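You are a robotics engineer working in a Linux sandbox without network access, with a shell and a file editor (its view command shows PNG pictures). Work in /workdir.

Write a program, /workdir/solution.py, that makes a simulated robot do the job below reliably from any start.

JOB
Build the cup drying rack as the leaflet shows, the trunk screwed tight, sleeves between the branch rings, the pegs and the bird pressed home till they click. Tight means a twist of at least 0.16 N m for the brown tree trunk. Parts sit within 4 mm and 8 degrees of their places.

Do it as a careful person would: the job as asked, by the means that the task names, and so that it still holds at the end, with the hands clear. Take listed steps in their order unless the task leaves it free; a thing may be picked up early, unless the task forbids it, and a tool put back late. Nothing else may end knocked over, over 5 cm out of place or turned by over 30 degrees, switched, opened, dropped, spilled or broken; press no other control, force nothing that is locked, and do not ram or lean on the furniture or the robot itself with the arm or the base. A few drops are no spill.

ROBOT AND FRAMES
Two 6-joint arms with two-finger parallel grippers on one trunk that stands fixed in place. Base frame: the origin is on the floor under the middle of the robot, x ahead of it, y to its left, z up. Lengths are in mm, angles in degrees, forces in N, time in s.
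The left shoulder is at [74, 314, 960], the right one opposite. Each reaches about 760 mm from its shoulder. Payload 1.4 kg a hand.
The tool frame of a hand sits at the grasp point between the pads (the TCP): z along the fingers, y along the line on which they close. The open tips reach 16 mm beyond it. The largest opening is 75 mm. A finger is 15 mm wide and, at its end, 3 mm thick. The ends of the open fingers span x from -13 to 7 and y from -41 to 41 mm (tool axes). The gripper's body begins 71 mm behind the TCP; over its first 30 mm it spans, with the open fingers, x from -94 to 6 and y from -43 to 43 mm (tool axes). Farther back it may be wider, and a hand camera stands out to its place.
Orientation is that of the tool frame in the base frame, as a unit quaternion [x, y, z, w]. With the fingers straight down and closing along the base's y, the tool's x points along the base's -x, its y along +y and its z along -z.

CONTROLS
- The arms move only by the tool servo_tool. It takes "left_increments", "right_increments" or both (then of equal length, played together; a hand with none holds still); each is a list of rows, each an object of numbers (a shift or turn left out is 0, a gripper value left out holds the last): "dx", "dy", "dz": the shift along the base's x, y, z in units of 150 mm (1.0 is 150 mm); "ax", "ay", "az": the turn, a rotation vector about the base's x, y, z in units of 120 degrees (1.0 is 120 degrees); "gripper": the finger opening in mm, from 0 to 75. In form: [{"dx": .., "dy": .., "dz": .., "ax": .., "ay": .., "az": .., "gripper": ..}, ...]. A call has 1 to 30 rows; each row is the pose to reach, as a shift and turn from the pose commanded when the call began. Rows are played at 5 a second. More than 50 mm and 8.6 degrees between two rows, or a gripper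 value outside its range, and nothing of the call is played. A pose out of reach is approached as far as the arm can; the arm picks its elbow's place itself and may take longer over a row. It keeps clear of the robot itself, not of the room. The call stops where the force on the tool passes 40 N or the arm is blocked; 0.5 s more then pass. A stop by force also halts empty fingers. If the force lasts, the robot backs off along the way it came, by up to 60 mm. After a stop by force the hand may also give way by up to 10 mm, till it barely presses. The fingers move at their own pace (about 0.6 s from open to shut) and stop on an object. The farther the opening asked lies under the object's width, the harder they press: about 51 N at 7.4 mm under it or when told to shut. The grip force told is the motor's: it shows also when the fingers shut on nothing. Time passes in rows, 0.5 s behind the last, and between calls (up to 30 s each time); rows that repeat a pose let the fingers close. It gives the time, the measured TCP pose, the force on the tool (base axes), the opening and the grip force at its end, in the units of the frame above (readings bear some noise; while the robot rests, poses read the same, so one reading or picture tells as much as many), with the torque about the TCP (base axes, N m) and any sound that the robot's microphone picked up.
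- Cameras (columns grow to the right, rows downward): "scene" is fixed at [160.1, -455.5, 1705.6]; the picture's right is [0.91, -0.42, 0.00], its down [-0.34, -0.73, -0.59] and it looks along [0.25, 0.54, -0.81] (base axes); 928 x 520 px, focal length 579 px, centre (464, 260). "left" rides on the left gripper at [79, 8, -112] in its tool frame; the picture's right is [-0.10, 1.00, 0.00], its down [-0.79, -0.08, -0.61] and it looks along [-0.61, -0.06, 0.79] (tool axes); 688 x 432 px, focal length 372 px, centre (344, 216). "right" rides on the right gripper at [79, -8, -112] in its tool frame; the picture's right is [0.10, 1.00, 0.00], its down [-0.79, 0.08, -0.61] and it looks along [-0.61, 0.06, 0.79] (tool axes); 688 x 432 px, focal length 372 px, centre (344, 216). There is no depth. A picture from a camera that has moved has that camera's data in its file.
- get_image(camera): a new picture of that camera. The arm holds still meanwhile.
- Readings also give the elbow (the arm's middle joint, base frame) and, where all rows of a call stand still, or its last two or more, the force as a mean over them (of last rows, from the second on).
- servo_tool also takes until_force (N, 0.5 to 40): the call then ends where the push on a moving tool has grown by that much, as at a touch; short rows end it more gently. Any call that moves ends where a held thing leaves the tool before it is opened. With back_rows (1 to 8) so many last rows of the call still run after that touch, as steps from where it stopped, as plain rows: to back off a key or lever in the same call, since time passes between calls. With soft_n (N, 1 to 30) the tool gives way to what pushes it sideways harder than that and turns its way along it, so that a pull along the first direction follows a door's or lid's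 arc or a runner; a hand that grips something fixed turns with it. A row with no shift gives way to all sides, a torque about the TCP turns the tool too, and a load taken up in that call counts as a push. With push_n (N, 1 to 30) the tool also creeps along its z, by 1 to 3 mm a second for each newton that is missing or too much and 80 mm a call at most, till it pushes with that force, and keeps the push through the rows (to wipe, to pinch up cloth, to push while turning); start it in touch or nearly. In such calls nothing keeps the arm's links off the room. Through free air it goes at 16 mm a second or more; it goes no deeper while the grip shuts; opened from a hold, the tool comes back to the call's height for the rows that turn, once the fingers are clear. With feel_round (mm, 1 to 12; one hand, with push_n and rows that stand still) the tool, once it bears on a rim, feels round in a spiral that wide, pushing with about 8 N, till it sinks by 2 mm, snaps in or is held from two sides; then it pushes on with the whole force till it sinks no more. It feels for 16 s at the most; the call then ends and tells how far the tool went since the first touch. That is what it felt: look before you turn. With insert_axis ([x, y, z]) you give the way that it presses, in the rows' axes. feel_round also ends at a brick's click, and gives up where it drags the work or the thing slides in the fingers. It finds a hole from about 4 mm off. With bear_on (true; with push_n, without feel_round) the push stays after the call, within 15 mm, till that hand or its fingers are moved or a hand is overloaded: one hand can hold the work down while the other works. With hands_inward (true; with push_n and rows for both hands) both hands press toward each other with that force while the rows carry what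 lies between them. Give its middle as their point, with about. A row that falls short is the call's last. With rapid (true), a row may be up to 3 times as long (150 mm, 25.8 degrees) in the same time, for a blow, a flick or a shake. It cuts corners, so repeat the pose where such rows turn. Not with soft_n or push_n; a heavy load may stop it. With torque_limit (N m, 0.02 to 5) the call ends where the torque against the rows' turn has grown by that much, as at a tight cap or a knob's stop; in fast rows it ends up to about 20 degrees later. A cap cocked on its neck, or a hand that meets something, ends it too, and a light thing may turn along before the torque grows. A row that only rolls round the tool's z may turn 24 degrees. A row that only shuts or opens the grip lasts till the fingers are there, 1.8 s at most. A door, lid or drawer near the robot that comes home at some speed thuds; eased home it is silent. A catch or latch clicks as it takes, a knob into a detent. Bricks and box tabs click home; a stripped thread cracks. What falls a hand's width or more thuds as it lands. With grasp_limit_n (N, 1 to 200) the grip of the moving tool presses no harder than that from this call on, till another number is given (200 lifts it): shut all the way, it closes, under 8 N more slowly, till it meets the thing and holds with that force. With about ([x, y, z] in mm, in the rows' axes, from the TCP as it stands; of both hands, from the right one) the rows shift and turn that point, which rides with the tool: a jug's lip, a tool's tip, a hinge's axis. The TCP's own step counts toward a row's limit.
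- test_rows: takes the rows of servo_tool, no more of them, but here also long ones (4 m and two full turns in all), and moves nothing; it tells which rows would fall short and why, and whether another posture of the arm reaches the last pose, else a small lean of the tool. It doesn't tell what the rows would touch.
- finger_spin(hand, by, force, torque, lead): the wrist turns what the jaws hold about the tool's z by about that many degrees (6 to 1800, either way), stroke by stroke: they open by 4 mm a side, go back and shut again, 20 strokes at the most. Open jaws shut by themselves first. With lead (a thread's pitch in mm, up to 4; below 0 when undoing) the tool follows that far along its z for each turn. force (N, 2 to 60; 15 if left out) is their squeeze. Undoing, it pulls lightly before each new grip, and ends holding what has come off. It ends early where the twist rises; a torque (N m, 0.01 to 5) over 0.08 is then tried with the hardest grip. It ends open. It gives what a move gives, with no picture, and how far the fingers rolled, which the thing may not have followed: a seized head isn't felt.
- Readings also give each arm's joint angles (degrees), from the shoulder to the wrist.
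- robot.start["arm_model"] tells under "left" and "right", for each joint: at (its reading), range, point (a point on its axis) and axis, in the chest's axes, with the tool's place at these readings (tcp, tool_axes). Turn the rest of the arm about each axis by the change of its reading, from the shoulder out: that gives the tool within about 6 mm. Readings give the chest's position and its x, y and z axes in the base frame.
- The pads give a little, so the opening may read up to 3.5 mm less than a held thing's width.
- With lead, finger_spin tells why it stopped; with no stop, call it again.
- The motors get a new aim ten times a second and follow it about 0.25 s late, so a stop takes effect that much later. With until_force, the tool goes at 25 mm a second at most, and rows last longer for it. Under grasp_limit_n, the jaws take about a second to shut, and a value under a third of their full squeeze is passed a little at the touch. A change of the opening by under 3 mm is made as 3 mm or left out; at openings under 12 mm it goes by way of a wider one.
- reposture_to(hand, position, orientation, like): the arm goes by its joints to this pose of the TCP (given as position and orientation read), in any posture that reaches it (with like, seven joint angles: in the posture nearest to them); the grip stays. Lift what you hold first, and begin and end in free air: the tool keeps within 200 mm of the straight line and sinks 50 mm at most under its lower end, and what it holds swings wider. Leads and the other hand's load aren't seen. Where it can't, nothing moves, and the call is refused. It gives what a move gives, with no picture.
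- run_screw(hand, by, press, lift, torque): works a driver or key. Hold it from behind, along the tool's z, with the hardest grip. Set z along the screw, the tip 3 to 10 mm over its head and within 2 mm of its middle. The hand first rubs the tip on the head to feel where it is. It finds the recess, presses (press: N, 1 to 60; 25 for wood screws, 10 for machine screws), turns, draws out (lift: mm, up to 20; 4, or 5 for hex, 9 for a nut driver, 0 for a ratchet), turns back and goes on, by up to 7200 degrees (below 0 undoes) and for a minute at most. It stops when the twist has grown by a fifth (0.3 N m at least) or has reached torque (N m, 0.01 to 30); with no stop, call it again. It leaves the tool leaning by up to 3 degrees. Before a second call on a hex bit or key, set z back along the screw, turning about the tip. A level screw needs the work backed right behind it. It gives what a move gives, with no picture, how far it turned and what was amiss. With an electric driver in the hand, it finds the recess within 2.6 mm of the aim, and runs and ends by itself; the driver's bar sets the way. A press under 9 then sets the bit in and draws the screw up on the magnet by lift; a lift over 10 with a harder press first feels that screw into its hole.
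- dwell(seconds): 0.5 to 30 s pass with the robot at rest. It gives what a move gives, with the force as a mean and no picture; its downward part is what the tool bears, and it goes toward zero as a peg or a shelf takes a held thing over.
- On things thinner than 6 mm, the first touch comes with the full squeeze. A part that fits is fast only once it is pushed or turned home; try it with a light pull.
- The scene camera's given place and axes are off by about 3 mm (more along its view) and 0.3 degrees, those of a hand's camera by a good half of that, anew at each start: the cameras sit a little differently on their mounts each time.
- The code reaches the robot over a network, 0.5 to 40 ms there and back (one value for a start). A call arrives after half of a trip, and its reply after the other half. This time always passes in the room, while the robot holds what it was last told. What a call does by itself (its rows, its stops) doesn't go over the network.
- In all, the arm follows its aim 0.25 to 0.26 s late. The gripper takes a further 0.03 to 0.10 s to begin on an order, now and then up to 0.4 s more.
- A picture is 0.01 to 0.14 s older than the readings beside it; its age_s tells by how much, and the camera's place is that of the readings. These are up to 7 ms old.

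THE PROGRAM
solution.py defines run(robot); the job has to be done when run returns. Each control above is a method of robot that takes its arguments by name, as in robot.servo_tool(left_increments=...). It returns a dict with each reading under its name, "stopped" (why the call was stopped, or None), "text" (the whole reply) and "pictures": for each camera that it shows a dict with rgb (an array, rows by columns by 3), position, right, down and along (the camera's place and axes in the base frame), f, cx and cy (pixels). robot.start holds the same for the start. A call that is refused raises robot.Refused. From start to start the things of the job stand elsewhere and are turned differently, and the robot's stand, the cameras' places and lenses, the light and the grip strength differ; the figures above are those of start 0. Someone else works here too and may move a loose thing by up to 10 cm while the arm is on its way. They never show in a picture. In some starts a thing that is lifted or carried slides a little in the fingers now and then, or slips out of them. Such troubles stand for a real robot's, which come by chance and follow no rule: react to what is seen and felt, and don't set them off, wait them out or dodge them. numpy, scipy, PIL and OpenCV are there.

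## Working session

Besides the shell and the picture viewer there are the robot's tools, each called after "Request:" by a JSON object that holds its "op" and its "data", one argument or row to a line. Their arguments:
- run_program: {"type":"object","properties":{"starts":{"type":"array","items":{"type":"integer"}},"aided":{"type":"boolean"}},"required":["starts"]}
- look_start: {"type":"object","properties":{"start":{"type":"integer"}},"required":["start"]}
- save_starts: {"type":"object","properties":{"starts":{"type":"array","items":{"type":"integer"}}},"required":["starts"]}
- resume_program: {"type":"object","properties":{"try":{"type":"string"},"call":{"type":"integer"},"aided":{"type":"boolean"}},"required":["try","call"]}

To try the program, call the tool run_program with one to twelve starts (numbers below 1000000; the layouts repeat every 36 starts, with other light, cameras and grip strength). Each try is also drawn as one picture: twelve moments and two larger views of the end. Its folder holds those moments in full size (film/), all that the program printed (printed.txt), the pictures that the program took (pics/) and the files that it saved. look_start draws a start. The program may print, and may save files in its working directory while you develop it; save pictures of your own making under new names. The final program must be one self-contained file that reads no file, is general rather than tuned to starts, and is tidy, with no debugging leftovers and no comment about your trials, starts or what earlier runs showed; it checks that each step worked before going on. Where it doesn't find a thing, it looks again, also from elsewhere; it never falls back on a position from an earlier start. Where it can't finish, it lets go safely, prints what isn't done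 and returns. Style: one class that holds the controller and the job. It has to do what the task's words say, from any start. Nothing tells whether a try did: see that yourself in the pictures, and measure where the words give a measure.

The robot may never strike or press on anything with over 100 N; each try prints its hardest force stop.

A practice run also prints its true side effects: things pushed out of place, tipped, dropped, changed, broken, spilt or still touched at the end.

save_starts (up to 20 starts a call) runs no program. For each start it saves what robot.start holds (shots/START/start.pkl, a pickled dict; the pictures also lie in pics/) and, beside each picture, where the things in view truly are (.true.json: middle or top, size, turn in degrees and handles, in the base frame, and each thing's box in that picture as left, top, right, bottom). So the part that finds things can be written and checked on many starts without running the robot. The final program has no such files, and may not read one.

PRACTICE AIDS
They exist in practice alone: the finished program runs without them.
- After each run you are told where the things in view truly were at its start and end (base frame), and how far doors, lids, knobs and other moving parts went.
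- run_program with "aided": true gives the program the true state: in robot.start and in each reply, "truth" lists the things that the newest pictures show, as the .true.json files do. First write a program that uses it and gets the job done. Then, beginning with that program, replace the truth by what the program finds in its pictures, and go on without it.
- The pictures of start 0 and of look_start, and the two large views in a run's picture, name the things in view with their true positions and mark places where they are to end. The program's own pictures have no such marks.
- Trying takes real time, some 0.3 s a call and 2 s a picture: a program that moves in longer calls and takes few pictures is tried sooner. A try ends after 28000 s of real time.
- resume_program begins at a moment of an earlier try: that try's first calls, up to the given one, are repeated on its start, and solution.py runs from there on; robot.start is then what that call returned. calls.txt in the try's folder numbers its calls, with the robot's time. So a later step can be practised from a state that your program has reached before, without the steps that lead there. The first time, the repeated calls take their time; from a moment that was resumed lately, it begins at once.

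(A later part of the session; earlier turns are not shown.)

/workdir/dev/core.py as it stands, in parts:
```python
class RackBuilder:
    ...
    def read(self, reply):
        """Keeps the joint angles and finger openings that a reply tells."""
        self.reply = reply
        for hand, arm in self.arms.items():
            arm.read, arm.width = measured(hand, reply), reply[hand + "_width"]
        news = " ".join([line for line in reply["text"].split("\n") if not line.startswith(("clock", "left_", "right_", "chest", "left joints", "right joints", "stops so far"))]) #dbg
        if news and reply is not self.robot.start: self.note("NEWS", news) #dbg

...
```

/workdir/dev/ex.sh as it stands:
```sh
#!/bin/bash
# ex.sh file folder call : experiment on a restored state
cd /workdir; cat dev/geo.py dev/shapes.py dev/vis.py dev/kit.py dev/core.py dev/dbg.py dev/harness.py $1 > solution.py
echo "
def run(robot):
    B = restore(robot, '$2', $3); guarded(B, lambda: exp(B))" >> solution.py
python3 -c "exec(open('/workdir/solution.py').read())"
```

```bash
cd /workdir; sed -n 800,1180p dev/core.py
```

```text
        firsts = shift(*apply(turn(2, yaw_of(tool)), np.outer((40, 20, 0), X)).T) @ shift(z=28) @ tool
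        load = apply(firsts @ self.held.grasp, sort.shape.points[::4])
        gaps = cKDTree(self.obstacles()).query(load)[0].min(1)
        gaps = np.minimum(gaps - 5, self.margin(hand, firsts, sort.thick, self.obstacles()))
        self.travel(hand, firsts[np.argmax(np.append(gaps[:-1], 9) > 8) if entry < TRUNK_TOP else -1])
        if not self.watch(entry, 3)[1]:
            self.held.tried = False
            raise RuntimeError("the base was not where it had been")
        return goal

    def land(self, goal, aside):
        """Lines the held part up over a pose on the base, or aside of it, and lowers it with the shoulder alone."""
        hand, arm, slant, entry = self.held.hand, self.arms[self.held.hand], self.held.kind.slant, goal[2, 3]
        grasp = inv(self.held.grasp)
        offset = apply(turn(2, yaw_of(grasp)), (aside[0] - 0.2 * slant, aside[1], 0))
        goal = goal @ shift(*offset) @ slanted(grasp, slant)
        hover, near = 12.0 if entry == TRUNK_TOP else 8.0, False
        for _ in range(5):
            if not near:
                for height, pace in ((hover + 7, 10), (hover, 4)):
                    self.glide(hand, self.base @ shift(z=height) @ goal @ inv(self.held.grasp), pace)
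                arm.rest = arm.read + 0.25 * np.clip(arm.aim - arm.read, -arm.lag, arm.lag)
                self.trace = [] #dbg
                self.nudge(hand, self.landing(self.base @ goal)[1], np.arange(6) > 2)
            pose, sure = self.watch(entry, 1.5)
            if not sure:
                raise RuntimeError("the base was lost from sight")
            above = pose[2, 3] - entry
            near = above > 3.5 and lean_of(inv(goal) @ pose) < 4 and norm((pose - goal)[:2, 3]) < 12
            hover += np.clip(7 - above, 0, 8) * (above <= 3.5)
            if near and self.line_up(self.base @ goal, 0.55) < 3:
                break
        if not near:
            raise RuntimeError(f"the {self.held.kind.name} could not be lined up")
        drop = self.landing(self.base @ goal)[2] + arm.read[1] - arm.rest[1]
        dips = [0, 1.0, *np.linspace(1.2, 2.5 + drop, 6), 2.5 + drop]
        self.send(hand, arm.rest + np.outer(dips, SHOULDER_ONLY))
        self.note("      dropped", (inv(self.base) @ self.tool(hand) @ self.held.grasp)[:3, 3].round(1)) #dbg

    def sweep(self, start):
        """Drags a part that has landed that far from its place lightly across it; gives whether it caught."""
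        hand, foot = self.held.hand, self.held.grasp[:3, 3]
        first = apply(self.tool(hand), foot)
        for drag in np.arange(1.0, 2.9, 0.3):
            self.press(hand, 1, foot, -np.sign(start) * drag)
            moved = norm((apply(self.tool(hand), foot) - first)[:2])
            self.trace.append(round(float(moved), 1)) #dbg
            if moved > abs(start) + 9:
                return False
        return True

    def sinks(self, step):
        """Presses on a part that has landed; gives whether it has gone in. A part that snaps is pressed home."""
        sort, place, entry, _ = step
        held = self.held
        grasp, prior, foot = held.grasp, held.prior, held.grasp[:3, 3]
        for force in (11, 18, 23, 27) if sort.snaps else (6, 9):
            self.press(held.hand, force, foot)
            if self.clicked:
                self.ease(held.hand)
            if self.clicked:
                return True
            if force > 11:
                if force > 20 and heights.max() > -4.5:
                    break
                continue
            pose, sure = self.watch(entry, 3, pressed=True)
            # The height by the grasp as it was is the surer one: a part in a hole is hard to see.
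            heights = np.array([pose[2, 3], (pose @ inv(held.grasp) @ grasp)[2, 3]]) - entry
            if not sort.snaps and heights.max() < -4.5 and norm(pose[:2, 3] - place) < 5:
                return True
            if sure and heights.min() > -1.2:
                break
        if sure and held.prior is prior and abs(heights[0]) < (6 if sort.snaps else 3.5):
            self.set_depth(heights[0])
        return False

    def enter(self, step, goal):
        """Lands the held part on its place till it has gone in."""
        sort, hand = step[0], step[0].hand
        for aside in PROBES if sort.snaps or sort.slant else SWEEPS:
            self.land(goal, aside)
            unloaded, caught = self.base, True
            self.trace = [] #dbg
            if sort.slant:
                self.press(hand, 3, self.held.grasp[:3, 3], drag=2.5)
                self.stand_up(3, 1.5)
            elif abs(aside[0]) >= 3:
                caught = self.sweep(aside[0])
            else:
                self.press(hand, 3, self.held.grasp[:3, 3])
            caught = caught and self.sinks(step)
            self.note("  IN" if caught else "  MISS", sort.name, "attempt", aside, self.trace) #dbg
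            self.base, self.base_doubt = unloaded, None
            if caught:
                return
            self.ease(hand)
        raise RuntimeError(f"the {sort.name} would not go in")

    def stand_up(self, force, drag):
        """Turns the held part upright about its foot, which goes on pressing down and towards the camera's side."""
        hand, grasp = self.held.hand, self.held.grasp
        pose = self.tool(hand) @ grasp
        push = apply(turn(2, yaw_of(self.tool(hand))), (drag, 0, -force))
        path = inverse(hand, between(pose, upright(pose), np.linspace(0, 1, 7)[1:]) @ inv(grasp))
        self.follow(hand, [joints + yield_under(hand, joints, grasp[:3, 3], push) for joints in path], 9, free=False)

    def push_home(self, step, goal):
        """Takes the part, which has gone in, the rest of the way."""
        sort, _, entry, seat = step
        hand, grasp = sort.hand, self.held.grasp
        if entry == TRUNK_TOP and not sort.snaps:
            levels = np.arange(entry - 12, seat + 0.5, -2.0)
            poses = self.base @ shift(z=levels - entry) @ goal @ inv(grasp)
            clear = self.clearance(hand, poses, sort.thick + 9, self.obstacles()) > 2.5
            self.ease(hand)
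            self.glide(hand, poses[max(0, np.argmin(np.append(clear, False)) - 1)], 6, free=False)
            self.note("    lowered to", (inv(self.base) @ self.tool(hand) @ grasp)[:3, 3].round(1), "want", levels[max(0, np.argmin(np.append(clear, False)) - 1)], self.reply[hand + "_ft_force"]) #dbg
        elif not sort.snaps:
            self.press(hand, 6, grasp[:3, 3])
        self.ease(hand)

    def let_go(self, step):
        """Opens the fingers and counts the part as seated."""
        sort, place, _, seat = step
        pose = self.tool(sort.hand) @ self.held.grasp
        if sort is HOOP:
            self.free_hoop(pose)
        else:
            self.fingers(sort.hand, sort.thick + (sort.gap if sort is TRUNK else 9))
        self.held = None
        yaw = yaw_of(inv(self.base) @ pose)
        self.seated.append(SimpleNamespace(kind=sort, seat=shift(*place, seat) @ turn(2, yaw)))

    def free_hoop(self, pose):
        """Lets go of a hoop gently. If it tips in the play of its holes, the fingers stand it up again."""
        for widths in ((14, 21), (0, 14, 21), (0, 14, 21), (0, 14, 21)):
            for width in widths:
                self.fingers(HOOP.hand, width)
            found = fit(self.look(HOOP.hand), HOOP.standing, pose, spread(1, (0.3, 3, 0.3)), draws=3000)
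            self.note("  freed %.2f/%d lean %.1f" % (found.share, found.count, lean_of(inv(self.base) @ found.pose))) #dbg
            if found.share < 0.6 or lean_of(inv(self.base) @ found.pose) < 2.3:
                return

    def inspect(self, view, step):
        """The pose on the base in which a picture shows the part that was put in last, or None."""
        sort, _, entry, seat = step
        place = step[1] #dbg
        part = self.seated.pop()
        self.see_rack(view, paint(view, sort.standing.solids, self.base @ part.seat, 8), 2, stack=entry == TRUNK_TOP)
        hidden, best = self.cover(view, self.in_front(view, self.base @ part.seat), 2), None
        self.seated.append(part)
        for height in np.arange(0, entry - seat + 1, 8.0):
            for spin in (0, -12, 12, -26, 26) if sort.period == 90 else (0,):
                found = fit(view, sort.standing, self.base @ shift(z=height) @ part.seat @ turn(2, spin),
                            spread((0.6, 0.6, 2.5), (1.5, 1.5, min(4, sort.period / 20))), hidden, draws=3000)
                if best is None or found.share > best.share + 0.08:
                    best = found
                if best.share > 0.75:
                    break
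            if best.share > 0.55:
                break
        pose = inv(self.base) @ best.pose
        self.note("  CHECK", sort.name, "%.2f/%d" % (best.share, best.count), (pose[:3, 3] - (*place, seat)).round(1), "lean %.1f yaw %.1f" % (lean_of(pose), wrap(yaw_of(pose), sort.period)), "click", self.clicked, self.text); self.show(view, self.items + [(sort.standing, best.pose)]) #dbg
        return pose if best.share > 0.5 and best.count > 20 else None

    def check_seat(self, step):
        """Looks whether the part that was put in last sits as it should; if not, it counts as loose again."""
        sort, place, entry, seat = step
        part, faulty, fast = self.seated[-1], [], sort.snaps and self.clicked
        for aside in (None, 0, 35):
            if aside is None:
                view = self.look(sort.hand)
            else:
                view = self.look_at(sort.hand, apply(self.base, (*place, seat)), BASE_TOP + entry + 110, aside)
            pose = self.inspect(view, step)
            if pose is None:
                continue
            aligned = lean_of(pose) < 7 and abs(wrap(yaw_of(pose), sort.period)) < 6
            if fast == sort.snaps and pose[2, 3] < seat + 4.5 and aligned:
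                part.seat = shift(*place, seat) @ turn(2, yaw_of(pose))
                return
            faulty.append(pose)
            if len(faulty) == 2 and not fast:
                self.seated.pop()
                self.loose.append(SimpleNamespace(kind=sort, pose=self.base @ pose, worth=1.0))
                raise RuntimeError(f"the {sort.name} does not sit right")
        if not faulty and not fast:
            self.seated.pop()
            self.search(sort, self.base[:3, 3])
            if not self.missing(sort):
                raise RuntimeError(f"the {sort.name} came to stand elsewhere")
            self.seated.append(part)
        self.doubts.append(f"the {sort.name} was put in, but not seen to sit right")

    def holds_round_trunk(self):
        """The hand's poses on the trunk for the longest safe stroke, in the order of tightening."""
        tilt, yaw = np.meshgrid((25.0, 30.0, 35.0, 40.0), np.arange(170, -100, -6.0), indexing="ij")
        holds = shift(z=125) @ hand_down(yaw, tilt)
        axis = shift(*apply(self.base, (*STUD, 3)))
        margins = self.margin(TRUNK.hand, axis @ holds, 45, self.obstacles(self.seated[0]))
        worst = np.lib.stride_tricks.sliding_window_view(margins, 20, axis=1).min(-1)
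        row, first = np.unravel_index(np.argmax(np.minimum(worst, 14) - tilt[:, :1] / 5), worst.shape)
        self.note("screw", tilt[row, 0], yaw[row, first], worst[row, first]) #dbg
        return holds[row, first:first + 20]

    def see_trunk(self):
        """Measures where the trunk stands and how far it still is from its seat."""
        trunk, view = self.seated[0], self.look(TRUNK.hand)
        self.see_rack(view, play=4)
        for play in (2, 7):
            found = fit(view, TRUNK.shape, self.base @ trunk.seat, spread((play, play, 1), (0.3, 0.3, 0)), draws=3000)
            if found.share > 0.6:
                break
        if found.share < 0.5:
            raise RuntimeError("the trunk was not seen on its stud")
        pose = inv(self.base) @ found.pose
        trunk.seat = shift(*STUD, np.clip(pose[2, 3], 0, 7))
        if norm(pose[:2, 3] - STUD) > 2.5:
            self.base, self.base_doubt = self.base @ shift(*(pose[:2, 3] - STUD)), None
        self.note("  trunk %.2f" % found.share, pose[:3, 3].round(1), "yaw %.1f" % yaw_of(self.base), self.text); self.show(view, self.items + [(TRUNK.shape, found.pose)]) if pose[2, 3] < 3 else 0 #dbg
        return pose[2, 3]

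    def screw_trunk(self):
        """Turns the trunk down in strokes till the twist has risen above what tightness asks."""
        hand, trunk, every = TRUNK.hand, self.seated[0], self.holds_round_trunk()

        def axis():
            return shift(*(self.base @ trunk.seat)[:3, 3])

        def stroke(holds, sink=0.0, **options):
            self.follow(hand, inverse(hand, shift(z=-sink) @ axis() @ holds), 25, **options)
            return self.reply[hand + "_moment"][2]

        def safe_holds():
            holds = every[self.margin(hand, axis() @ every, 45, self.obstacles(trunk)) > 4]
            if len(holds) < 6:
                raise RuntimeError("there is no room to turn the trunk")
            return holds

        holds = safe_holds()
        self.travel(hand, axis() @ holds[len(holds) // 2] @ shift(z=-60), grip=45)
        self.see_trunk()
        self.glide(hand, axis() @ holds[len(holds) // 2])
        try:
            stroke(holds[len(holds) // 2::-1])
            idle = np.mean([stroke(some) for some in np.array_split(holds, 3)])
            for _ in range(45):
                stroke(holds[::-1], grip=45, wait=3)
                height, holds = self.see_trunk(), safe_holds()
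                self.glide(hand, axis() @ holds[0])
                self.fingers(hand, 0)
                for some in np.array_split(holds[1:], 3 if height < 3 else 1):
                    twist = stroke(some, 2.0 if height < 3 else 1.2, free=False) - idle
                    self.note("    twist %.2f w %.1f" % (twist, self.arms[hand].width), "idle %.2f" % idle, self.reply[hand + "_ft_force"]) #dbg
                    self.firm += twist > TIGHT + 0.04 and height < 3
                    if self.firm >= 2:
                        trunk.seat = shift(*STUD, 0)
                        return
            raise RuntimeError("the trunk did not come tight")
        finally:
            self.ease(hand)
            self.fingers(hand, 45)
            self.glide(hand, self.tool(hand) @ shift(z=-45))
            self.rise(hand, 30)

    def put_in(self, step):
        """Puts a part in its place. One that is held from a failed try has most likely slid, and is taken anew."""
        sort = step[0]
        if self.held and self.held.tried and not sort.planted:
            self.set_down(self.better_place(self.held))
        if self.held is None:
            self.fetch(step)
        self.clicked, self.held.tried = False, True
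        goal = self.approach(step)
        try:
            self.enter(step, goal)
            self.push_home(step, goal)
        except self.troubles:
            if not (sort.snaps and self.clicked):
                raise
        self.let_go(step)
        self.rise(sort.hand, 85 if sort is TRUNK else 32 if step[2] < TRUNK_TOP else 45)

    def install(self, index):
        """Does a step of the leaflet, or what is left of it."""
        if len(self.seated) == index:
            self.put_in(LEAFLET[index])
        self.check_seat(LEAFLET[index])

    # ------------------------------------------------------------ the job

    def persist(self, action, *arguments):
        """Does something; after a trouble it gets clear, takes its bearings anew and tries again."""
        for count in range(6):
            try:
                if count:
                    self.recover(thorough=count in (2, 4))
                return action(*arguments)
            except self.troubles as trouble:
                self.note("TROUBLE", trouble); self.checkpoint("trouble") #dbg
                if not isinstance(trouble, RuntimeError): self.note("ODD", traceback.format_exc()[-700:]) #dbg
                if count == 5:
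                    raise

    def back_off(self):
        """Lifts the working hand, with what it still holds, away from the work."""
        hand = self.active
        self.ease(hand)
        if self.held and self.arms[self.held.hand].width < self.held.kind.thick - 4.5:
            self.held = None
        self.rise(hand, 40 + (self.height_to_clear(self.tool(hand) @ self.held.grasp) if self.holds(hand) else 0))

    def recover(self, thorough):
        """Backs off and looks where the base stands now; if thorough, also where the loose parts stand."""
        hand = self.active
        self.back_off()
        if self.trays:
            self.find_base(hand)
        if self.placed and thorough and not self.held:
            self.survey(hand)
        if self.placed and not any(part.kind is HOLDER for part in self.seated):
            self.bring_base(18, 12)

    def prepare(self):
        """Calibrates the arms, finds the parts, and brings the base within reach of both hands."""
        self.persist(self.calibrate)
        for hand in ("right", "left"):
            self.persist(self.survey, hand)
        self.far = max(tray[0, 3] for tray in self.trays.values()) + 165
        self.note("FOUND", len(self.loose), [(p.kind.name[:3], *p.pose[:2, 3].round().astype(int).tolist(), round(float(p.worth), 2)) for p in self.loose]); self.checkpoint("surveyed") #dbg
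        self.persist(self.bring_base)
        self.placed = True

    def assemble(self):
        """Takes the leaflet's steps in their order."""
        for index, step in enumerate(LEAFLET):
            if index < len(self.seated) and self.firm >= 2 or index >= self.stop: continue #dbg
            self.checkpoint("step %d" % len(self.seated)) #dbg
            self.persist(self.install, index)
            if step[0] is TRUNK:
                self.persist(self.screw_trunk)
                self.persist(self.find_base, TRUNK.hand)
                self.persist(self.bring_base, 18, 12)

    def withdraw(self):
        """Stands a part that is still held back in its tray, and takes both hands clear."""
        self.back_off()
        if self.held:
            sort = self.held.kind
            self.set_down(shift(z=4) @ upright(self.held.origin) if sort.planted else self.better_place(self.held))
        for hand in (self.active, OTHER[self.active]):
            self.park(hand)

    def report(self):
        """Prints what is not done, or not sure."""
        left = [step[0].name for step in LEAFLET[len(self.seated):]]
        if left:
            self.doubts.append("not put in: " + ", ".join(left))
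        if self.firm < 2:
            self.doubts.append("the trunk is not screwed tight")
        print("Not done or not sure: " + "; ".join(self.doubts) if self.doubts else "The rack is built.")

    def build(self):
        """Does the job. Where it can't go on, it lets go safely and tells what is left."""
        try:
            if self.trays: self.prepare = lambda: None if self.placed else (self.persist(self.bring_base), setattr(self, "placed", True)) #dbg
            self.prepare()
            self.assemble()
        except self.troubles as trouble:
            self.note("GAVE UP", len(self.seated), trouble) #dbg
            self.doubts.append(str(trouble))
        self.checkpoint("end") #dbg
        for _ in range(3):
            try:
                self.withdraw()
                break
            except self.troubles as trouble:
                print("Could not get clear at once:", trouble)
        self.report()
        score(self) #dbg
```

```bash
cd /workdir; cat dev/geo.py; cat dev/kit.py; cat dev/harness.py dev/dbg.py dev/ov.sh dev/S.py dev/M.py
```

```text
"""Builds the cup drying rack with two soft arms, guided by the cameras on the hands."""
import re
from types import SimpleNamespace

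import cv2
import numpy as np
from scipy.optimize import least_squares
from scipy.spatial import ConvexHull, cKDTree
from scipy.spatial.transform import Rotation

# ---------------------------------------------------------------- rigid motions (mm, degrees)

X, Y, Z = np.eye(3)


def shift(x=0.0, y=0.0, z=0.0):
    """Translation; the arguments may be arrays."""
    x, y, z = np.broadcast_arrays(x, y, z)
    pose = np.tile(np.eye(4), x.shape + (1, 1))
    pose[..., :3, 3] = np.stack([x, y, z], -1)
    return pose


def turn(axis, angle):
    """Rotation about the x (0), y (1) or z (2) axis; the angle may be an array."""
    angle = np.radians(angle)
    i, j = (axis + 1) % 3, (axis + 2) % 3
    pose = np.tile(np.eye(4), np.shape(angle) + (1, 1))
    pose[..., i, i] = pose[..., j, j] = np.cos(angle)
    pose[..., j, i] = np.sin(angle)
    pose[..., i, j] = -np.sin(angle)
    return pose


def to_pose(vector):
    """Pose from a shift and a rotation vector."""
    vector = np.asarray(vector, float)
    pose = shift(*np.moveaxis(vector[..., :3], -1, 0))
    pose[..., :3, :3] = Rotation.from_rotvec(vector[..., 3:], degrees=True).as_matrix()
    return pose


def to_vector(pose):
    spin = Rotation.from_matrix(pose[..., :3, :3]).as_rotvec(degrees=True)
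    return np.concatenate([pose[..., :3, 3], spin], -1)


def apply(pose, points):
    points = np.asarray(points, float)
    if points.ndim == 1:
        return pose[..., :3, :3] @ points + pose[..., :3, 3]
    return points @ np.swapaxes(pose[..., :3, :3], -1, -2) + pose[..., None, :3, 3]


inv = np.linalg.inv
norm = np.linalg.norm


def wrap(angle, period=360.0):
    return (angle + period / 2) % period - period / 2


def yaw_of(pose):
    return bearing(pose[..., 0])


def bearing(way):
    return np.degrees(np.arctan2(way[..., 1], way[..., 0]))


def lean_of(pose):
    return np.degrees(np.arccos(np.clip(pose[..., 2, 2], -1, 1)))


def upright(pose):
    """The pose with its lean taken out."""
    return shift(*pose[:3, 3]) @ turn(2, yaw_of(pose))


def hand_down(yaw, tilt=0.0):
    """Fingers down, the camera behind them as seen along the yaw, the tips tilted ahead."""
    return turn(2, yaw) @ turn(1, 180.0 - np.asarray(tilt, float))


def between(first, last, fractions):
    """Poses on the straight way from one pose to another."""
    fractions = np.asarray(fractions, float)[:, None]
    step = to_vector(inv(first) @ last)
    return first @ to_pose(fractions * step)


# ---------------------------------------------------------------- the arms

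HANDS = ("left", "right")
OTHER = {"left": "right", "right": "left"}
ARM_FOOT = {"left": np.array([60.0, 300.0, 960.0]), "right": np.array([60.0, -300.0, 960.0])}
SHOULDER, UPPER_ARM, FOREARM, FOREARM_BEND, WRIST = 20.0, 264.0, 252.24, 13.76, 74.0
TCP_OFFSET = np.array([44.0, 0.0, 166.3])
JOINT_LOW = np.array([-148.0, -88.0, 20.0, -88.0, -88.0, -118.0])
JOINT_HIGH = np.array([148.0, 118.0, 175.0, 88.0, 88.0, 118.0])


def forward(hand, joints):
    """Tool pose for joint angles: swing, shoulder, elbow, wrist pitch, wrist yaw, roll."""
    swing, shoulder, elbow, pitch, yaw, roll = np.moveaxis(np.asarray(joints, float), -1, 0)
    return (shift(*ARM_FOOT[hand]) @ turn(2, swing) @ shift(SHOULDER)
            @ turn(1, shoulder) @ shift(z=UPPER_ARM)
            @ turn(1, elbow - FOREARM_BEND) @ shift(z=FOREARM)
            @ turn(1, pitch + FOREARM_BEND) @ shift(z=WRIST)
            @ turn(0, yaw) @ turn(2, roll) @ shift(*TCP_OFFSET))


def inverse(hand, pose):
    """Joint angles for a tool pose; beyond the reach the elbow angle falls under its limit."""
    wrist = apply(pose, -TCP_OFFSET) - ARM_FOOT[hand]
    swing = np.degrees(np.arctan2(wrist[..., 1], wrist[..., 0]))
    rot = (turn(2, -swing) @ pose)[..., :3, :3]
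    yaw = -np.arcsin(np.clip(rot[..., 1, 2], -1, 1))
    total = np.arctan2(rot[..., 0, 2], rot[..., 2, 2]) % (2 * np.pi)
    roll = np.arctan2(rot[..., 1, 0], rot[..., 1, 1])
    out = np.hypot(wrist[..., 0], wrist[..., 1]) - SHOULDER - WRIST * np.sin(total)
    up = wrist[..., 2] - WRIST * np.cos(total)
    cosine = (out ** 2 + up ** 2 - UPPER_ARM ** 2 - FOREARM ** 2) / (2 * UPPER_ARM * FOREARM)
    bend = np.arccos(np.clip(cosine, -1, 1)) - np.maximum(cosine - 1, 0)
    shoulder = np.arctan2(out, up) - np.arctan2(FOREARM * np.sin(bend), UPPER_ARM + FOREARM * np.cos(bend))
    shoulder, bend, total, yaw, roll = map(np.degrees, (shoulder, bend, total, yaw, roll))
    elbow = bend + FOREARM_BEND
    return np.stack([swing, shoulder, elbow, total - shoulder - elbow, yaw, roll], -1)


def joint_room(joints):
    """Degrees left to the nearest joint limit."""
    return np.minimum(joints - JOINT_LOW, JOINT_HIGH - joints).min(-1)


def within_limits(joints):
    """The nearest joint angles that the arm may take; shoulder and wrist make up for an elbow that must bend more."""
    clipped = np.clip(joints, JOINT_LOW + 0.3, JOINT_HIGH - 0.3)
    return clipped - (clipped - joints)[..., 2:3] * (0, 0.5, 0, 0.5, 0, 0)


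def jacobian(hand, joints, point=(0.0, 0.0, 0.0)):
    """Shift (mm) and turn (degrees) of a point of the tool per degree of each joint."""
    poses = forward(hand, np.vstack([joints, joints + 0.01 * np.eye(6)]))
    places = apply(poses, point)
    spins = to_vector(poses[1:] @ inv(poses[0]))[:, 3:]
    return np.hstack([places[1:] - places[0], spins]).T / 0.01


def measured(hand, reply):
    """The joint angles that agree best with a reply's joint readings and its tool pose."""
    side = -1 if hand == "left" else 1
    joints = (np.delete(reply[hand + "_joint angles"], 2) - (0, 0, 0, 0, 90, 0)) * (side, 1, 1, 1, side, side)
    pose, guess = shift(*reply[hand + "_position"]), forward(hand, joints)
    pose[:3, :3] = Rotation.from_quat(reply[hand + "_orientation"]).as_matrix()
    weights = np.array([0.4, 0.4, 0.4, 0.6, 0.6, 0.6])
    slopes = jacobian(hand, joints) * weights[:, None]
    error = np.append(pose[:3, 3] - guess[:3, 3], to_vector(pose @ inv(guess))[3:]) * weights
    return joints + np.linalg.solve(slopes.T @ slopes + np.eye(6), slopes.T @ error)


def stepped(hand, first, last, length, angle, least=1):
    """Joint angles on the way from first to last, in steps that shift and turn the tool by no more than that."""
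    poses = forward(hand, np.linspace(first, last, 5))
    steps = to_vector(inv(poses[:-1]) @ poses[1:])
    count = 4 * max(norm(steps[:, :3], axis=1).max() / length, norm(steps[:, 3:], axis=1).max() / angle)
    return np.linspace(first, last, max(least, int(np.ceil(count))) + 1)[1:]


def raised(hand, joints, height, pull):
    """Joint angles with the tool higher and drawn in towards the arm's foot."""
    pose = forward(hand, joints)
    inward = ARM_FOOT[hand][:2] - pose[:2, 3]
    return inverse(hand, shift(*(pull * inward / norm(inward)), height) @ pose)


# ---------------------------------------------------------------- the kit and the leaflet

TABLE, TRAY_FLOOR, TRAY_RIM, BASE_TOP = 745.0, 749.0, 762.0, 765.0
TRAYS = {"left": ("purple", np.array([146.0, 108.5])), "right": ("black", np.array([146.0, 118.5]))}
TRUNK_TOP = 172.0
TIGHT = 0.16  # N m
IN_SIGHT = 33.0  # how far the tilt may swing a part's foot towards the camera before it leaves the picture


def kind(name, hand, shape, thick, pinch, depth, tilts, *, standing=None, period=5, gap=16.0,
         snaps=False, sides=(), slant=0.0, higher=0.0, shun=0.0):
    """A sort of part and how it is handled.

    thick: its width between the pads; gap: the further opening on the way to it.
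    pinch: the least and greatest height above its foot at which it is held; higher: a second grip that much above.
    depth: how far beyond the TCP it is held; shun: how far a much tilted hand stays back from its axis.
    tilts: the least, best and greatest tilt of the hand; sides: the yaws of the hand that fit its faces.
    standing: what shows of it where it is planted in its tray; period: the turn after which it looks the same.
    snaps: whether it clicks home; slant: its lean as it is put into its place.
    """
    least, best, most = tilts
    extra, tilt, yaw = np.meshgrid(np.unique([0.0, higher]), np.arange(least, most + 1, 5.0), np.arange(0, 360, 5.0),
                                   indexing="ij")
    height = np.clip(IN_SIGHT / np.sin(np.radians(tilt + 0.1)), *pinch) + extra
    grasps = shift(z=height) @ hand_down(yaw, tilt) @ shift(-shun * ramp(tilt, 20, 35), 0, -depth)
    fits, merit = np.isin(yaw, sides), -0.04 * np.abs(tilt - best) - 0.001 * (tilt - best) ** 2 - 0.12 * extra
    if not sides:
        limbs = shape.points[norm(shape.points[:, :2], axis=1) > thick / 2 + 4.5]
        room = hand_distance(hand, (thick, thick + gap), apply(inv(grasps), limbs)).min(-1, initial=9)
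        fits, merit = room > 0.5, merit + 0.4 * np.minimum(room, 4)
    blind = inv(grasps)[..., 0, 3] - IN_SIGHT - 1
    return SimpleNamespace(name=name, hand=hand, shape=shape, standing=standing or shape, planted=bool(standing),
                           thick=thick, gap=gap, period=period, snaps=snaps, slant=slant,
                           grasps=grasps, fits=fits, merit=merit, blind=blind)


TRUNK = kind("trunk", "right", trunk_model(), 11.6, (112, 112), 0, (5, 10, 45), gap=32)
YELLOW = kind("yellow peg", "left", peg_model("yellow", 61), 11.9, (47, 47), 0, (10, 22, 45), snaps=True,
              standing=peg_model("yellow", 61, planted=True))
TEAL = kind("teal peg", "left", peg_model("teal", 106), 11.9, (58, 86), 0, (10, 20, 45), snaps=True,
            standing=peg_model("teal", 106, planted=True))
HOOP = kind("hoop", "left", hoop_model(), 12, (64, 64), 0, (0, 12, 25), standing=hoop_model(planted=True), period=180,
            sides=(90, 270))
HOLDER = kind("holder", "right", tube_model("blue", 20, 52, 17, 0.0), 40, (40, 40), 3, (0, 10, 35), slant=13.0)
GREEN, ORANGE, PINK = (kind(colour + " ring", "right", ring_model(colour, reach), 28, (10.5, 10.5), 10.5, (0, 15, 40),
                            period=90, shun=3)
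                       for colour, reach in (("green", 47.0), ("orange", 39.4), ("pink", 31.4)))
SLEEVE = kind("sleeve", "right", tube_model("brown", 11, 20, 6.4, 1.25), 22, (14, 14), 9, (0, 15, 45))
BIRD = kind("bird", "right", bird_model(), 22.4, (15, 15), 6, (0, 15, 50), period=360, snaps=True, higher=11.0)

# Each step: the part, its place on the base, the height at which it enters and the height at which it sits.
LEAFLET = ([(TRUNK, STUD, 16.0, 6.0)]
           + [(YELLOW, hole, 0.0, -11.5) for hole in YELLOW_HOLES]
           + [(TEAL, hole, 0.0, -11.5) for hole in TEAL_HOLES]
           + [(HOOP, place, 0.0, -12.0) for place in HOOP_PLACES]
           + [(HOLDER, WELL, 0.0, -12.0)]
           + [(part, STUD, TRUNK_TOP, seat) for part, seat in
              ((GREEN, 80.0), (SLEEVE, 94.0), (ORANGE, 114.0), (SLEEVE, 128.0), (PINK, 148.0), (BIRD, 162.0))])

# Where a part is landed, try after try: that far towards the camera and to the side of its place.
# From 3 mm off or more it is swept across the place.
PROBES = [(0, 0), (0, 0), (0, 0), (-1.3, 0), (1.3, 0), (0, 1.3), (0, -1.3), (-2.6, 0), (2.6, 0), (-3, 0)]
SWEEPS = [(0.3, 0), (4, 0), (0, 0), (-3, 0), (4, 1), (4, -1), (-1.5, 0), (1.8, 0), (6, 0), (-5, 0)]

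FRICTION_LAG = np.array([0.35, 1.45, 0.7, 1.25, 1.1, 0.7])  # degrees by which each joint trails its aim
STIFFNESS = np.array([80.0, 80.0, 80.0, 10.0, 10.0, 10.0])  # N m per radian
WORK_REACH = {"left": 492.0, "right": 545.0}  # how far from its foot an arm can still do its share on the base
SHOULDER_ONLY = np.eye(6)[1]
STAND_FRONT, STAND_TOP = 166.0, 868.0  # the plate that carries the arms


def tray_rim(hand):
    """Points along the rim of a hand's tray."""
    corners = (TRAYS[hand][1] - 3) * np.array([(1, 1), (-1, 1), (-1, -1), (1, -1)])
    flat = np.linspace(corners, np.roll(corners, 1, axis=0), 60).reshape(-1, 2)
    return np.vstack([np.column_stack([flat, np.full(len(flat), z)]) for z in (TRAY_RIM - 6, TRAY_RIM)])


def best_spin(sort, rating):
    """For each yaw of the hand on a part, the best rating among the yaws that the part's symmetry makes alike."""
    spins = rating.reshape(rating.shape[:-1] + (-1, sort.period // 5))
    return np.broadcast_to(spins.max(-2, keepdims=True), spins.shape).reshape(rating.shape).copy()


def slanted(grasp, slant):
    """The lean of a part towards the camera's side, given the hand's pose in the part's frame."""
    side = turn(2, yaw_of(grasp))
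    return side @ turn(1, slant) @ inv(side)


def see_standing(view, sort, pose):
    """The fit of a part that stands near a pose. It may lean in its hole, or be farther off than thought."""
    spin = min(4, sort.period / 30)
    best = fit(view, sort.standing, pose, spread((4, 4, 1.2), (0.6, 0.6, spin)), draws=3000)
    for start, doubt in ((best.pose, spread((2, 2, 1.2), (0.6, 0.6, spin))),
                         (pose, spread((6, 6, 2.5), (0.6, 0.6, 2 * spin))),
                         (best.pose, spread((3, 3, 1.2), (3, 3, spin)))):
        if best.score < 0.8:
            found = fit(view, sort.standing, start, doubt, draws=4000)
            found = fit(view, sort.standing, found.pose, spread((1.5, 1.5, 1.2), (0.6, 0.6, spin)))
            best = found if found.score > best.score + 0.12 else best
    return best


def yield_under(hand, joints, point, force, twist=0.0):
    """How far the joints' aims must lead for the tool to exert a force at a point and a twist about the vertical."""
    slopes = jacobian(hand, joints, point)
    return np.degrees((np.degrees(slopes[:3].T @ force) / 1000 + slopes[5] * twist) / STIFFNESS)


import pickle, os, glob, time, traceback, io
class Counted:
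    def __init__(self, robot, n=0):
        self._r, self.n, self.start, self.Refused = robot, n, robot.start, robot.Refused
    def __getattr__(self, name):
        f = getattr(self._r, name)
        def call(*a, **k):
            self.n += 1
            return f(*a, **k)
        return call
ALLK = {s[0].name: s[0] for s in LEAFLET}
class P_(pickle.Pickler):
    def persistent_id(self, o): return o.name if isinstance(o, SimpleNamespace) and hasattr(o, 'thick') and hasattr(o, 'merit') else None
class U_(pickle.Unpickler):
    def persistent_load(self, n): return ALLK[n]
T0 = time.time(); LOGF = []; META = []
def _note(self, *a):
    if not LOGF: LOGF.append(open('log.txt', 'w'))
    print('%4d' % self.robot.n, *a, file=LOGF[0], flush=True)
def _keep(self, v):
    v.n = self.robot.n; META.append({**{k: x for k, x in vars(v).items() if k not in ('rgb', 'hidden')}, 'width': self.arms[v.hand].width, 'base': self.base, 'grasp': self.held and self.held.grasp, 'kind': self.held and self.held.kind.name, 'seated': [(p.kind.name, p.seat) for p in self.seated]})
    pickle.dump(META, open('meta.pkl', 'wb'))
def _show(self, v, items):
    cv2.imwrite('o%04d.jpg' % v.n, overlay(v, items, 1))
def _checkpoint(self, tag):
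    d = {k: v for k, v in self.__dict__.items() if k not in ('robot', 'reply', 'view', 'items', 'items2', 'troubles', 'prepare')}
    P_(open(f'state_{self.robot.n}.pkl', 'wb')).dump(d); self.note('CHECKPOINT', tag, 't=%.0f' % (time.time() - T0))
RackBuilder.note, RackBuilder.keep, RackBuilder.show, RackBuilder.checkpoint, RackBuilder.stop = _note, _keep, _show, _checkpoint, 99
RackBuilder.skip = ()
def restore(robot, folder, n):
    B = RackBuilder.__new__(RackBuilder); B.__dict__.update(U_(open(f'/workdir/runs/{folder}/state_{n}.pkl', 'rb')).load())
    B.robot = Counted(robot, n); B.troubles = (RuntimeError, ValueError, robot.Refused); B.read(robot.start); return B
def guarded(B, f):
    try: f()
    except Exception as e:
        B.note('CRASH', traceback.format_exc()[-900:]); print('CRASH', B.robot.n, repr(e))
    print('seated', len(B.seated), 'calls', B.robot.n, 'real %.0f' % (time.time() - T0))
TRUTHS = []
_old_getattr = Counted.__getattr__
def _ga(self, name):
    f = _old_getattr(self, name)
    def call(*a, **k):
        r = f(*a, **k)
        if name == 'get_image' and 'truth' in r:
            TRUTHS.append((self.n, r['truth'])); pickle.dump(TRUTHS, open('truth.pkl', 'wb'))
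        return r
    return call
Counted.__getattr__ = _ga
def score(B):
    r = B.robot.get_image(camera='scene')
    if 'truth' not in r: return
    T = list(r['truth']); names = {t['name'] for t in T}
    for n, tr in TRUTHS[::-1]:
        new = [t for t in tr if t['name'] not in names]; T += new; names |= {t['name'] for t in new}
    b = [t for t in T if 'base' in t['name']][0]; base = shift(*b['centre'][:2], 0) @ turn(2, b['yaw'])
    W = {'trunk': [(*STUD, 852)], 'yellow': [(*h, 784) for h in YELLOW_HOLES], 'teal': [(*h, 807) for h in TEAL_HOLES], 'hoop': [(*h, 788) for h in HOOP_PLACES],
         'holder': [(*WELL, 779)], 'green branch': [(*STUD, 858)], 'orange': [(*STUD, 892)], 'pink': [(*STUD, 926)], 'sleeve': [(*STUD, 869), (*STUD, 903)], 'bird': [(*STUD, 944.5)]}
    bad, info = [], []
    for t in T:
        k = [k for k in W if k in t['name']]
        if not k: continue
        k = k[-1]; p = apply(inv(base), t['centre']); e = min((p - w for w in W[k]), key=norm)
        y = wrap(t['yaw'] - b['yaw'], 90) if k in ('green branch', 'orange', 'pink', 'bird', 'hoop') else 0
        s = '%s %s y%.0f t%s' % (k[:6], e.round().astype(int).tolist(), y, t.get('tilt'))
        if k in ('green branch', 'orange', 'pink', 'bird'): info.append('%s%.0f' % (k[0], y))
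        if k == 'bird': info.append(str(e.round().astype(int).tolist()))
        if norm(e) > (3.2 if k != 'bird' else 6) or abs(y) > 6 or t.get('tilt', 0) > 5: bad.append(s)
    B.note('SCORE', len(T), 'BAD' if bad else 'ok', bad, *info)


np.set_printoptions(precision=2, suppress=True, linewidth=200)
def overlay(view, items, scale=2, crop=None, hidden=None):
    im = cv2.resize(np.clip(view.rgb, 0, 255).astype('u1')[:, :, ::-1], None, fx=scale, fy=scale, interpolation=cv2.INTER_CUBIC).copy()
    allp = []
    for shape, pose in [(p, pose) for s, pose in items for p in [s] + s.insets]:
        P, N = outline(view, shape, pose, view.hidden if hidden is None else hidden)
        if not len(P): continue
        f = project(view, apply(pose, P)); allp.append(f)
        o, w = find_edges(view, f, N, 3, np.repeat(shape.colour, len(f)), 3)
        ok = (w * (abs(o) < 1.2)).max(1) > .3
        for u, k in zip((f + .5) * scale, ok):
            cv2.circle(im, (int(u[0]), int(u[1])), 1 if scale > 2 else 0, (255, 0, 255) if k else (0, 0, 255), -1)
    if crop and allp:
        c = (np.vstack(allp).min(0) + np.vstack(allp).max(0)) / 2 * scale
        im = cv2.getRectSubPix(im, crop, (float(int(c[0])), float(int(c[1]))))
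    return im
def tile(ims, cols, name='/workdir/z.png'):
    ims = list(ims)
    while len(ims) % cols: ims.append(np.zeros_like(ims[0]))
    cv2.imwrite(name, np.vstack([np.hstack(ims[i:i + cols]) for i in range(0, len(ims), cols)]))
#!/bin/bash
for d in /workdir/runs/$1_start*; do echo "== ${d##*/}"; grep -E "TROUBLE|GAVE|SCORE|CRASH|NEWS" $d/log.txt | grep -v "heard: snap$" | sed 's/  */ /g' | cut -c1-${2:-130} | uniq -f1; done
exec(''.join(open(f'/workdir/dev/{n}.py').read() for n in ('geo','shapes','vis','kit','core','dbg','harness')))
RackBuilder.note=lambda self,*a: print(*a)
RackBuilder.show=lambda *a: None
def state(folder,n):
    B = RackBuilder.__new__(RackBuilder); B.__dict__.update(U_(open(f'/workdir/runs/{folder}/state_{n}.pkl', 'rb')).load()); return B
import pickle,glob,time,sys,json
exec(''.join(open(f'/workdir/dev/{n}.py').read() for n in ('geo','shapes','vis','kit','dbg')))
ALLK = {s[0].name: s[0] for s in LEAFLET}
def mviews(folder):
    M=pickle.load(open(f'/workdir/runs/{folder}/meta.pkl','rb'))
    files=sorted((f for f in glob.glob(f'/workdir/runs/{folder}/pics/*.png') if not os.path.basename(f).startswith('000') and 'scene' not in f),key=lambda f:int(os.path.basename(f).split('_')[0]))
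    files=files[-len(M):]
    out={}
    for m,f in zip(M,files):
        v=SimpleNamespace(**m); v.file=f; out[v.n]=v
    return out
import os
def ld(v):
    v.raw=cv2.imread(v.file)[:,:,::-1]
    v.rgb=cv2.GaussianBlur(v.raw.astype('f4'),(0,0),0.7); v.hidden=np.zeros(v.rgb.shape[:2],'u1'); v.hidden=paint(v,hand_solids(v.width),v.tool,5); return v
def bgr(v,s=1): return cv2.resize(np.clip(v.rgb,0,255).astype('u1')[:,:,::-1],None,fx=s,fy=s,interpolation=cv2.INTER_AREA)
```

```bash
cd /workdir; grep -n "" runs/061_start1513/log.txt | awk -F: '{print $0}' | sed -n '/ 35[0-9] /,/ 41[0-9] /p' | cut -c1-260 | head -60; sed -n 362,400p runs/061_start1513/calls.txt | cut -c1-250; cat dev/e30.py; ls runs/061_start1513/state*
```

```text
167: 351     at [99.7 12.3 29.9] lean 0.2 held 0.92/98 by [ 0.2 -0.2 -0.1  0.  -0.1  0. ] base 0.97/112 by [-1.4  4.4 -1.3 -0.  -0.1 -0.1]
168: 355     at [113.3 -26.2  10.6] lean 1.3 held 0.98/107 by [-0.1  0.1 -0.   0.1  0.   0. ] base 0.95/97 by [ 0.6  0.7  0.6 -0.2  0.1 -0.3]
169: 360       lined up in 5 [-0.5 -0.1  0. ] from 2.7 [[0.4, -0.0, 0.1], [0.5, 0.1, nan], [0.4, nan, nan], [-0.2, nan, nan], [-0.0, -0.0, nan]]
170: 361       dropped [111.6 -18.5   0.2]
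171: 364     at [111.6 -19.   -4.7] lean 1.2 held 0.92/88 by [ 0.1  0.1 -0.1  0.1  0.1 -0. ] base 1.00/106 by [-0.4  3.  -0.7  0.3 -0.1 -0. ]
172: 365 NEWS heard: snap
173: 366   IN teal peg attempt (0, 0) []
174: 369   CHECK teal peg 0.86/139 [-0.4  1.1 -1.3] lean 3.8 yaw -0.1 click True base 0.97/88 by [ 0.4 -1.1  1.2 -0.4 -0.1  0.3]
175: 369 CHECKPOINT step 7 t=909
176: 369 plan teal peg [585. 203. 749.] worth 18.4 margin 9.3
177: 369 take teal peg [585. 203. 749.] tilt 20 z 86 [-10.  57.  53.  50.  -0.  -0.]
178: 371 NEWS left hand out of reach, approached as far as the arm can: row 1 (row 1: the arm can't take that pose from this posture; short by 0.0 mm and 4.0 degrees)
179: 371 STOP lead [ 0.  -1.2 -0.3 -1.3  1.   0.8] [-4.3, 0.3, -1.6]
180: 371 TROUBLE the left arm stopped short (out of reach)
181: 371 CHECKPOINT trouble t=916
182: 373 NEWS left hand out of reach, approached as far as the arm can: row 1 (row 1: joint 4 at its end (1 is at the shoulder); short by 6.0 mm and 0.0 degrees)
183: 373 STOP lead [-0.  -4.1  2.8 -4.1 -0.   0.1] [3.8, 0.5, -1.3]
184: 373 TROUBLE the left arm stopped short (out of reach)
185: 373 CHECKPOINT trouble t=917
186: 376   shoulder lift 40 of 40 [-10.  69.  20.  75.  -1.  -1.] [-10.  64.  15.  75.  -0.  -1.]
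187: 379 search base 1.00 238 [424.2  -42.01 764.89   0.21   0.02  39.13]
188: 381 tray [477. 248.  -7.]
189: 383 tray [477. 248.  -7.]
190: 385 tray [477. 245.  -7.]
191: 385 gap 19.5971730924021
192: 385 base off [-5.2   4.01  0.  ] 2.290577938002343
193: 385 plan teal peg [584. 204. 749.] worth 18.5 margin 9.7
194: 385 take teal peg [584. 204. 749.] tilt 20 z 86 [-10.  57.  54.  50.  -0.  -0.]
195: 387   seen 0.93/118 [10.3  1.2  0.2  0.8  0.4  0. ]
196: 392   grip 10.4 off [ 2.  -0.2  2.7 -0.2  0.5 -0.3] moved [-0.8  0.1  0. ]
197: 395   shoulder lift 9 of 22 [-10.  70.  27.  67.  -1.  -0.] [-10.  70.  25.  68.  -1.  -0.]
198: 396   lifted held 0.98/91 by [ 1.   1.2  1.3  0.2 -0.6  0. ]
199: 396   enter margin 9.8 [-30.  50.  64.  48.   2.   5.]
200: 398     at [149.9  77.8  54.1] lean 8.3 held 0.94/96 by [-0.  -0.3  0.  -0.  -0.  -0.1] base 0.06/9 by [-0.  0.  0.  0.  0. -0.]
201: 398 TROUBLE the base was not where it had been
202: 398 CHECKPOINT trouble t=979
203: 403 search base 1.00 226 [423.37 -41.2  764.01   0.32   0.08  39.17]
204: 403 gap 19.5971730924021
205: 403 base off [-4.37  3.2   0.  ] 2.2577904885882276
206: 403   enter margin 9.7 [-30.  49.  64.  47.   2.   5.]
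207: 405     at [94.5 55.6 23.9] lean 1.8 held 0.92/94 by [ 0.4 -0.3 -0.1 -0.4 -0.3  0.1] base 0.99/183 by [ 1.8 -0.8 -1.6  0.3 -0.1  0.2]
208: 409     at [112.   14.8  10.4] lean 1.1 held 0.99/102 by [-0.1  0.1  0.1  0.4 -0.  -0. ] base 0.98/111 by [-2.1 -0.8  0.5 -0.1  0.  -0.4]
209: 424       lined up in 15 [ 0.   0.8 -0.1] from 2.1 [[-0.1, 0.8, -0.4], [nan, 0.8, -0.2], [nan, 0.8, nan], [nan, 0.7, nan], [nan, 0.7, nan], [nan, 0.7, nan], [nan, 0.6, nan], [nan, 0.6, nan], [nan, 0.5, nan], [nan, 0.4, nan], [nan, 0.3, nan], [nan, 0.3, na
210: 425       dropped [110.2  19.5   1.1]
211: 428     at [109.8  18.7   1.5] lean 0.8 held 0.96/99 by [ 0.1  0.1 -0.1 -0.1  0.   0.1] base 1.00/106 by [-0.4  2.  -1.1  0.3 -0.1  0. ]
212: 428   MISS teal peg attempt (0, 0) []
213: 433     at [109.8  18.    3.9] lean 0.6 held 0.96/99 by [-0.9  0.2  1.5  0.  -0.  -0. ] base 1.00/110 by [ 1.4  0.2 -0.3  0.  -0.2  0. ]
214: 442       lined up in 9 [ 0.  -0.8 -0.2] from 2.8 [[0.1, 0.3, nan], [-0.0, 0.2, nan], [nan, 0.3, nan], [nan, 0.2, nan], [nan, 0.3, nan], [nan, 0.2, nan], [nan, 0.2, nan], [nan, 0.2, nan], [-0.0, -0.3, nan]]
215: 443       dropped [111.2  20.5  -2.3]
216: 446     at [112.   20.7  -6.8] lean 1.6 held 0.85/82 w0.85 by [-1.6  0.7  1.6  0.3  0.3 -0.1] base 1.00/104 by [-1.6  1.9 -0.7  0.2  0.1  0.1]
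217: 447 NEWS heard: snap
218: 449   IN teal peg attempt (0, 0) []
219: 452   CHECK teal peg 0.89/132 [-0.5  1.  -1.9] lean 4.1 yaw 0.1 click True base 1.00/89 by [-0.7 -1.1  1.4 -0.5  0.3  0.2]
220: 452 CHECKPOINT step 8 t=1136
221: 452 plan teal peg [577. 156. 749.] worth 18.3 margin 13.6
222: 452 take teal peg [577. 156. 749.] tilt 25 z 78 [-16.  53.  64.  38.  -0.  -1.]
223: 455   seen 0.98/135 [  0.3 -16.6   0.1   0.6   0.1   0. ]
224: 460   grip 10.4 off [ 5.  -0.3  2.1 -0.1  0.9  0.1] moved [ 0.3 -1.1  0.2]
225: 463   lifted held 0.98/85 by [-0.1  0.7  0.4 -0.2  0.1  0.1]
226: 463   enter margin 11.3 [-29.  36.  90.  29.   1.   2.]
362 681.8 s servo_tool
363 683.5 s servo_tool
364 683.5 s get_image
365 685.2 s servo_tool
366 686.9 s servo_tool
367 688.4 s servo_tool
368 690.1 s servo_tool
369 690.1 s get_image
370 694.7 s servo_tool
371 696.1 s servo_tool
372 697.2 s servo_tool
373 697.9 s servo_tool
374 699.0 s servo_tool
375 700.2 s servo_tool
376 702.2 s servo_tool
377 705.7 s servo_tool
378 707.4 s servo_tool
379 707.4 s get_image
380 712.1 s servo_tool
381 712.1 s get_image
382 715.4 s servo_tool
383 715.4 s get_image
384 719.5 s servo_tool
385 719.5 s get_image
386 726.0 s servo_tool
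387 726.0 s get_image
388 728.4 s servo_tool
389 729.5 s servo_tool
390 730.6 s servo_tool
391 731.7 s servo_tool
392 733.2 s servo_tool
393 735.0 s servo_tool
394 736.3 s servo_tool
395 737.4 s servo_tool
396 737.4 s get_image
397 740.9 s servo_tool
398 740.9 s get_image
399 742.2 s servo_tool
400 743.3 s servo_tool

def exp(B):
    hand='left'; arm=B.arms[hand]
    old=B.read
    def rd(reply):
        old(reply)
        t=[l for l in reply['text'].split('\n') if not l.startswith(("clock", "left_", "right_", "chest", "left joints", "right joints", "stops so far"))]
        print(B.robot.n,'read',arm.read.round(1),'aim(before)',arm.aim.round(1),reply['left_joint angles'],reply['left_position'],t)
    B.read=rd
    step=LEAFLET[len(B.seated)]; sort=step[0]
    plan=max((B.plan_grasp(p,step) for p in B.loose if p.kind is sort),key=lambda p:p.worth)
    pose=shift(z=40)@plan.part.pose@plan.grasp
    print('target',(inverse(hand,pose)-arm.offset).round(1),'lag',arm.lag.round(2))
    B.travel(hand,pose)
    print('aim after sync',arm.aim.round(1))
    def still(g=None,n=4):
        B.read(B.robot.servo_tool(left_increments=[{} if g is None else {'gripper':g}]*n))
    print(B.robot.test_rows(left_increments=[{'dx':0.0}])['text'])
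    for d in (5,10,15,20,25,30): print(d,B.robot.test_rows(left_increments=[{'dx':d/150}])['text'][:200])
    still(27.9); still(); still()
    for d in (0,5,10,15,20,25,30): print(d,B.robot.test_rows(left_increments=[{'dx':d/150}])['text'][:200])
    B.read(B.robot.servo_tool(left_increments=[{'dz':0.01}]*3))
    still()
runs/061_start1513/state_167.pkl
runs/061_start1513/state_205.pkl
runs/061_start1513/state_235.pkl
runs/061_start1513/state_260.pkl
runs/061_start1513/state_291.pkl
runs/061_start1513/state_337.pkl
runs/061_start1513/state_35.pkl
runs/061_start1513/state_369.pkl
runs/061_start1513/state_371.pkl
runs/061_start1513/state_373.pkl
runs/061_start1513/state_398.pkl
runs/061_start1513/state_452.pkl
runs/061_start1513/state_49.pkl
runs/061_start1513/state_506.pkl
runs/061_start1513/state_514.pkl
runs/061_start1513/state_542.pkl
runs/061_start1513/state_587.pkl
runs/061_start1513/state_623.pkl
runs/061_start1513/state_654.pkl
runs/061_start1513/state_701.pkl
runs/061_start1513/state_714.pkl
runs/061_start1513/state_730.pkl
runs/061_start1513/state_760.pkl
runs/061_start1513/state_776.pkl
runs/061_start1513/state_806.pkl
runs/061_start1513/state_836.pkl
```

```bash
cd /workdir; cat > dev/e31.py <<'EOF'

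def exp(B):
    hand='left'; arm=B.arms[hand]
    print(B.robot.start['text'][:1500])
    old=B.read
    def rd(reply):
        old(reply)
        t=[l for l in reply['text'].split('\n') if not l.startswith(("clock", "left_", "right_", "chest", "left joints", "right joints", "stops so far"))]
        print(B.robot.n,'read',arm.read.round(1),'aim(before)',arm.aim.round(1),reply['left_joint angles'],reply['left_position'],t)
    B.read=rd
    def probe():
        for d in (0,5,10,15,20,25,30,40): print('  probe',d,B.robot.test_rows(left_increments=[{'dx':d/150}])['text'][:160])
    def still(g=None,n=4):
        B.read(B.robot.servo_tool(left_increments=[{} if g is None else {'gripper':g}]*n))
    print('read',arm.read.round(1),'aim',arm.aim.round(1))
    probe()
    still(); still()
    probe()
    B.read(B.robot.servo_tool(left_increments=[{'dz':0.005}]*3))
    probe()
    B.read(B.robot.servo_tool(left_increments=[{'dx':-0.1},{'dx':-0.2},{'dx':-0.3},{'dx':-0.3},{'dx':-0.3}]))
    B.read(B.robot.servo_tool(left_increments=[{'dx':0.1},{'dx':0.2},{'dx':0.3},{'dx':0.3},{'dx':0.3}]))
    probe()
EOF
dev/ex.sh dev/e31.py 061_start1513 371; grep -h "can't take that pose" runs/*/log.txt | cut -c1-200 | sort | uniq | head -30
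```

```text
 138 NEWS right hand out of reach, approached as far as the arm can: row 1 (row 1: the arm can't take that pose from this posture; short by 0.0 mm and 3.0 degrees)
 140 NEWS right hand out of reach, approached as far as the arm can: row 1 (row 1: the arm can't take that pose from this posture; short by 0.0 mm and 3.0 degrees)
 152 NEWS right hand out of reach, approached as far as the arm can: row 1 (row 1: the arm can't take that pose from this posture; short by 0.0 mm and 3.0 degrees)
 156 NEWS right hand out of reach, approached as far as the arm can: row 1 (row 1: the arm can't take that pose from this posture; short by 0.0 mm and 3.0 degrees)
 164 NEWS right hand out of reach, approached as far as the arm can: row 1 (row 1: the arm can't take that pose from this posture; short by 0.0 mm and 3.0 degrees)
 176 NEWS right hand out of reach, approached as far as the arm can: row 1 (row 1: the arm can't take that pose from this posture; short by 0.0 mm and 3.0 degrees)
 187 NEWS right hand out of reach, approached as far as the arm can: row 1 (row 1: the arm can't take that pose from this posture; short by 0.0 mm and 3.0 degrees)
 272 NEWS left hand out of reach, approached as far as the arm can: row 1 (row 1: the arm can't take that pose from this posture; short by 0.0 mm and 3.0 degrees)
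 371 NEWS left hand out of reach, approached as far as the arm can: row 1 (row 1: the arm can't take that pose from this posture; short by 0.0 mm and 4.0 degrees)
 620 NEWS right hand out of reach, approached as far as the arm can: row 1 (row 1: the arm can't take that pose from this posture; short by 0.0 mm and 3.0 degrees)
 648 NEWS right hand out of reach, approached as far as the arm can: row 1 (row 1: the arm can't take that pose from this posture; short by 0.0 mm and 3.0 degrees)
 658 NEWS right hand out of reach, approached as far as the arm can: row 1 (row 1: the arm can't take that pose from this posture; short by 0.0 mm and 3.0 degrees)
 661 NEWS right hand out of reach, approached as far as the arm can: row 1 (row 1: the arm can't take that pose from this posture; short by 0.0 mm and 3.0 degrees)
 731 NEWS right hand out of reach, approached as far as the arm can: row 1 (row 1: the arm can't take that pose from this posture; short by 0.0 mm and 3.0 degrees)
 815 NEWS right hand out of reach, approached as far as the arm can: row 1 (row 1: the arm can't take that pose from this posture; short by 0.0 mm and 3.0 degrees)
```

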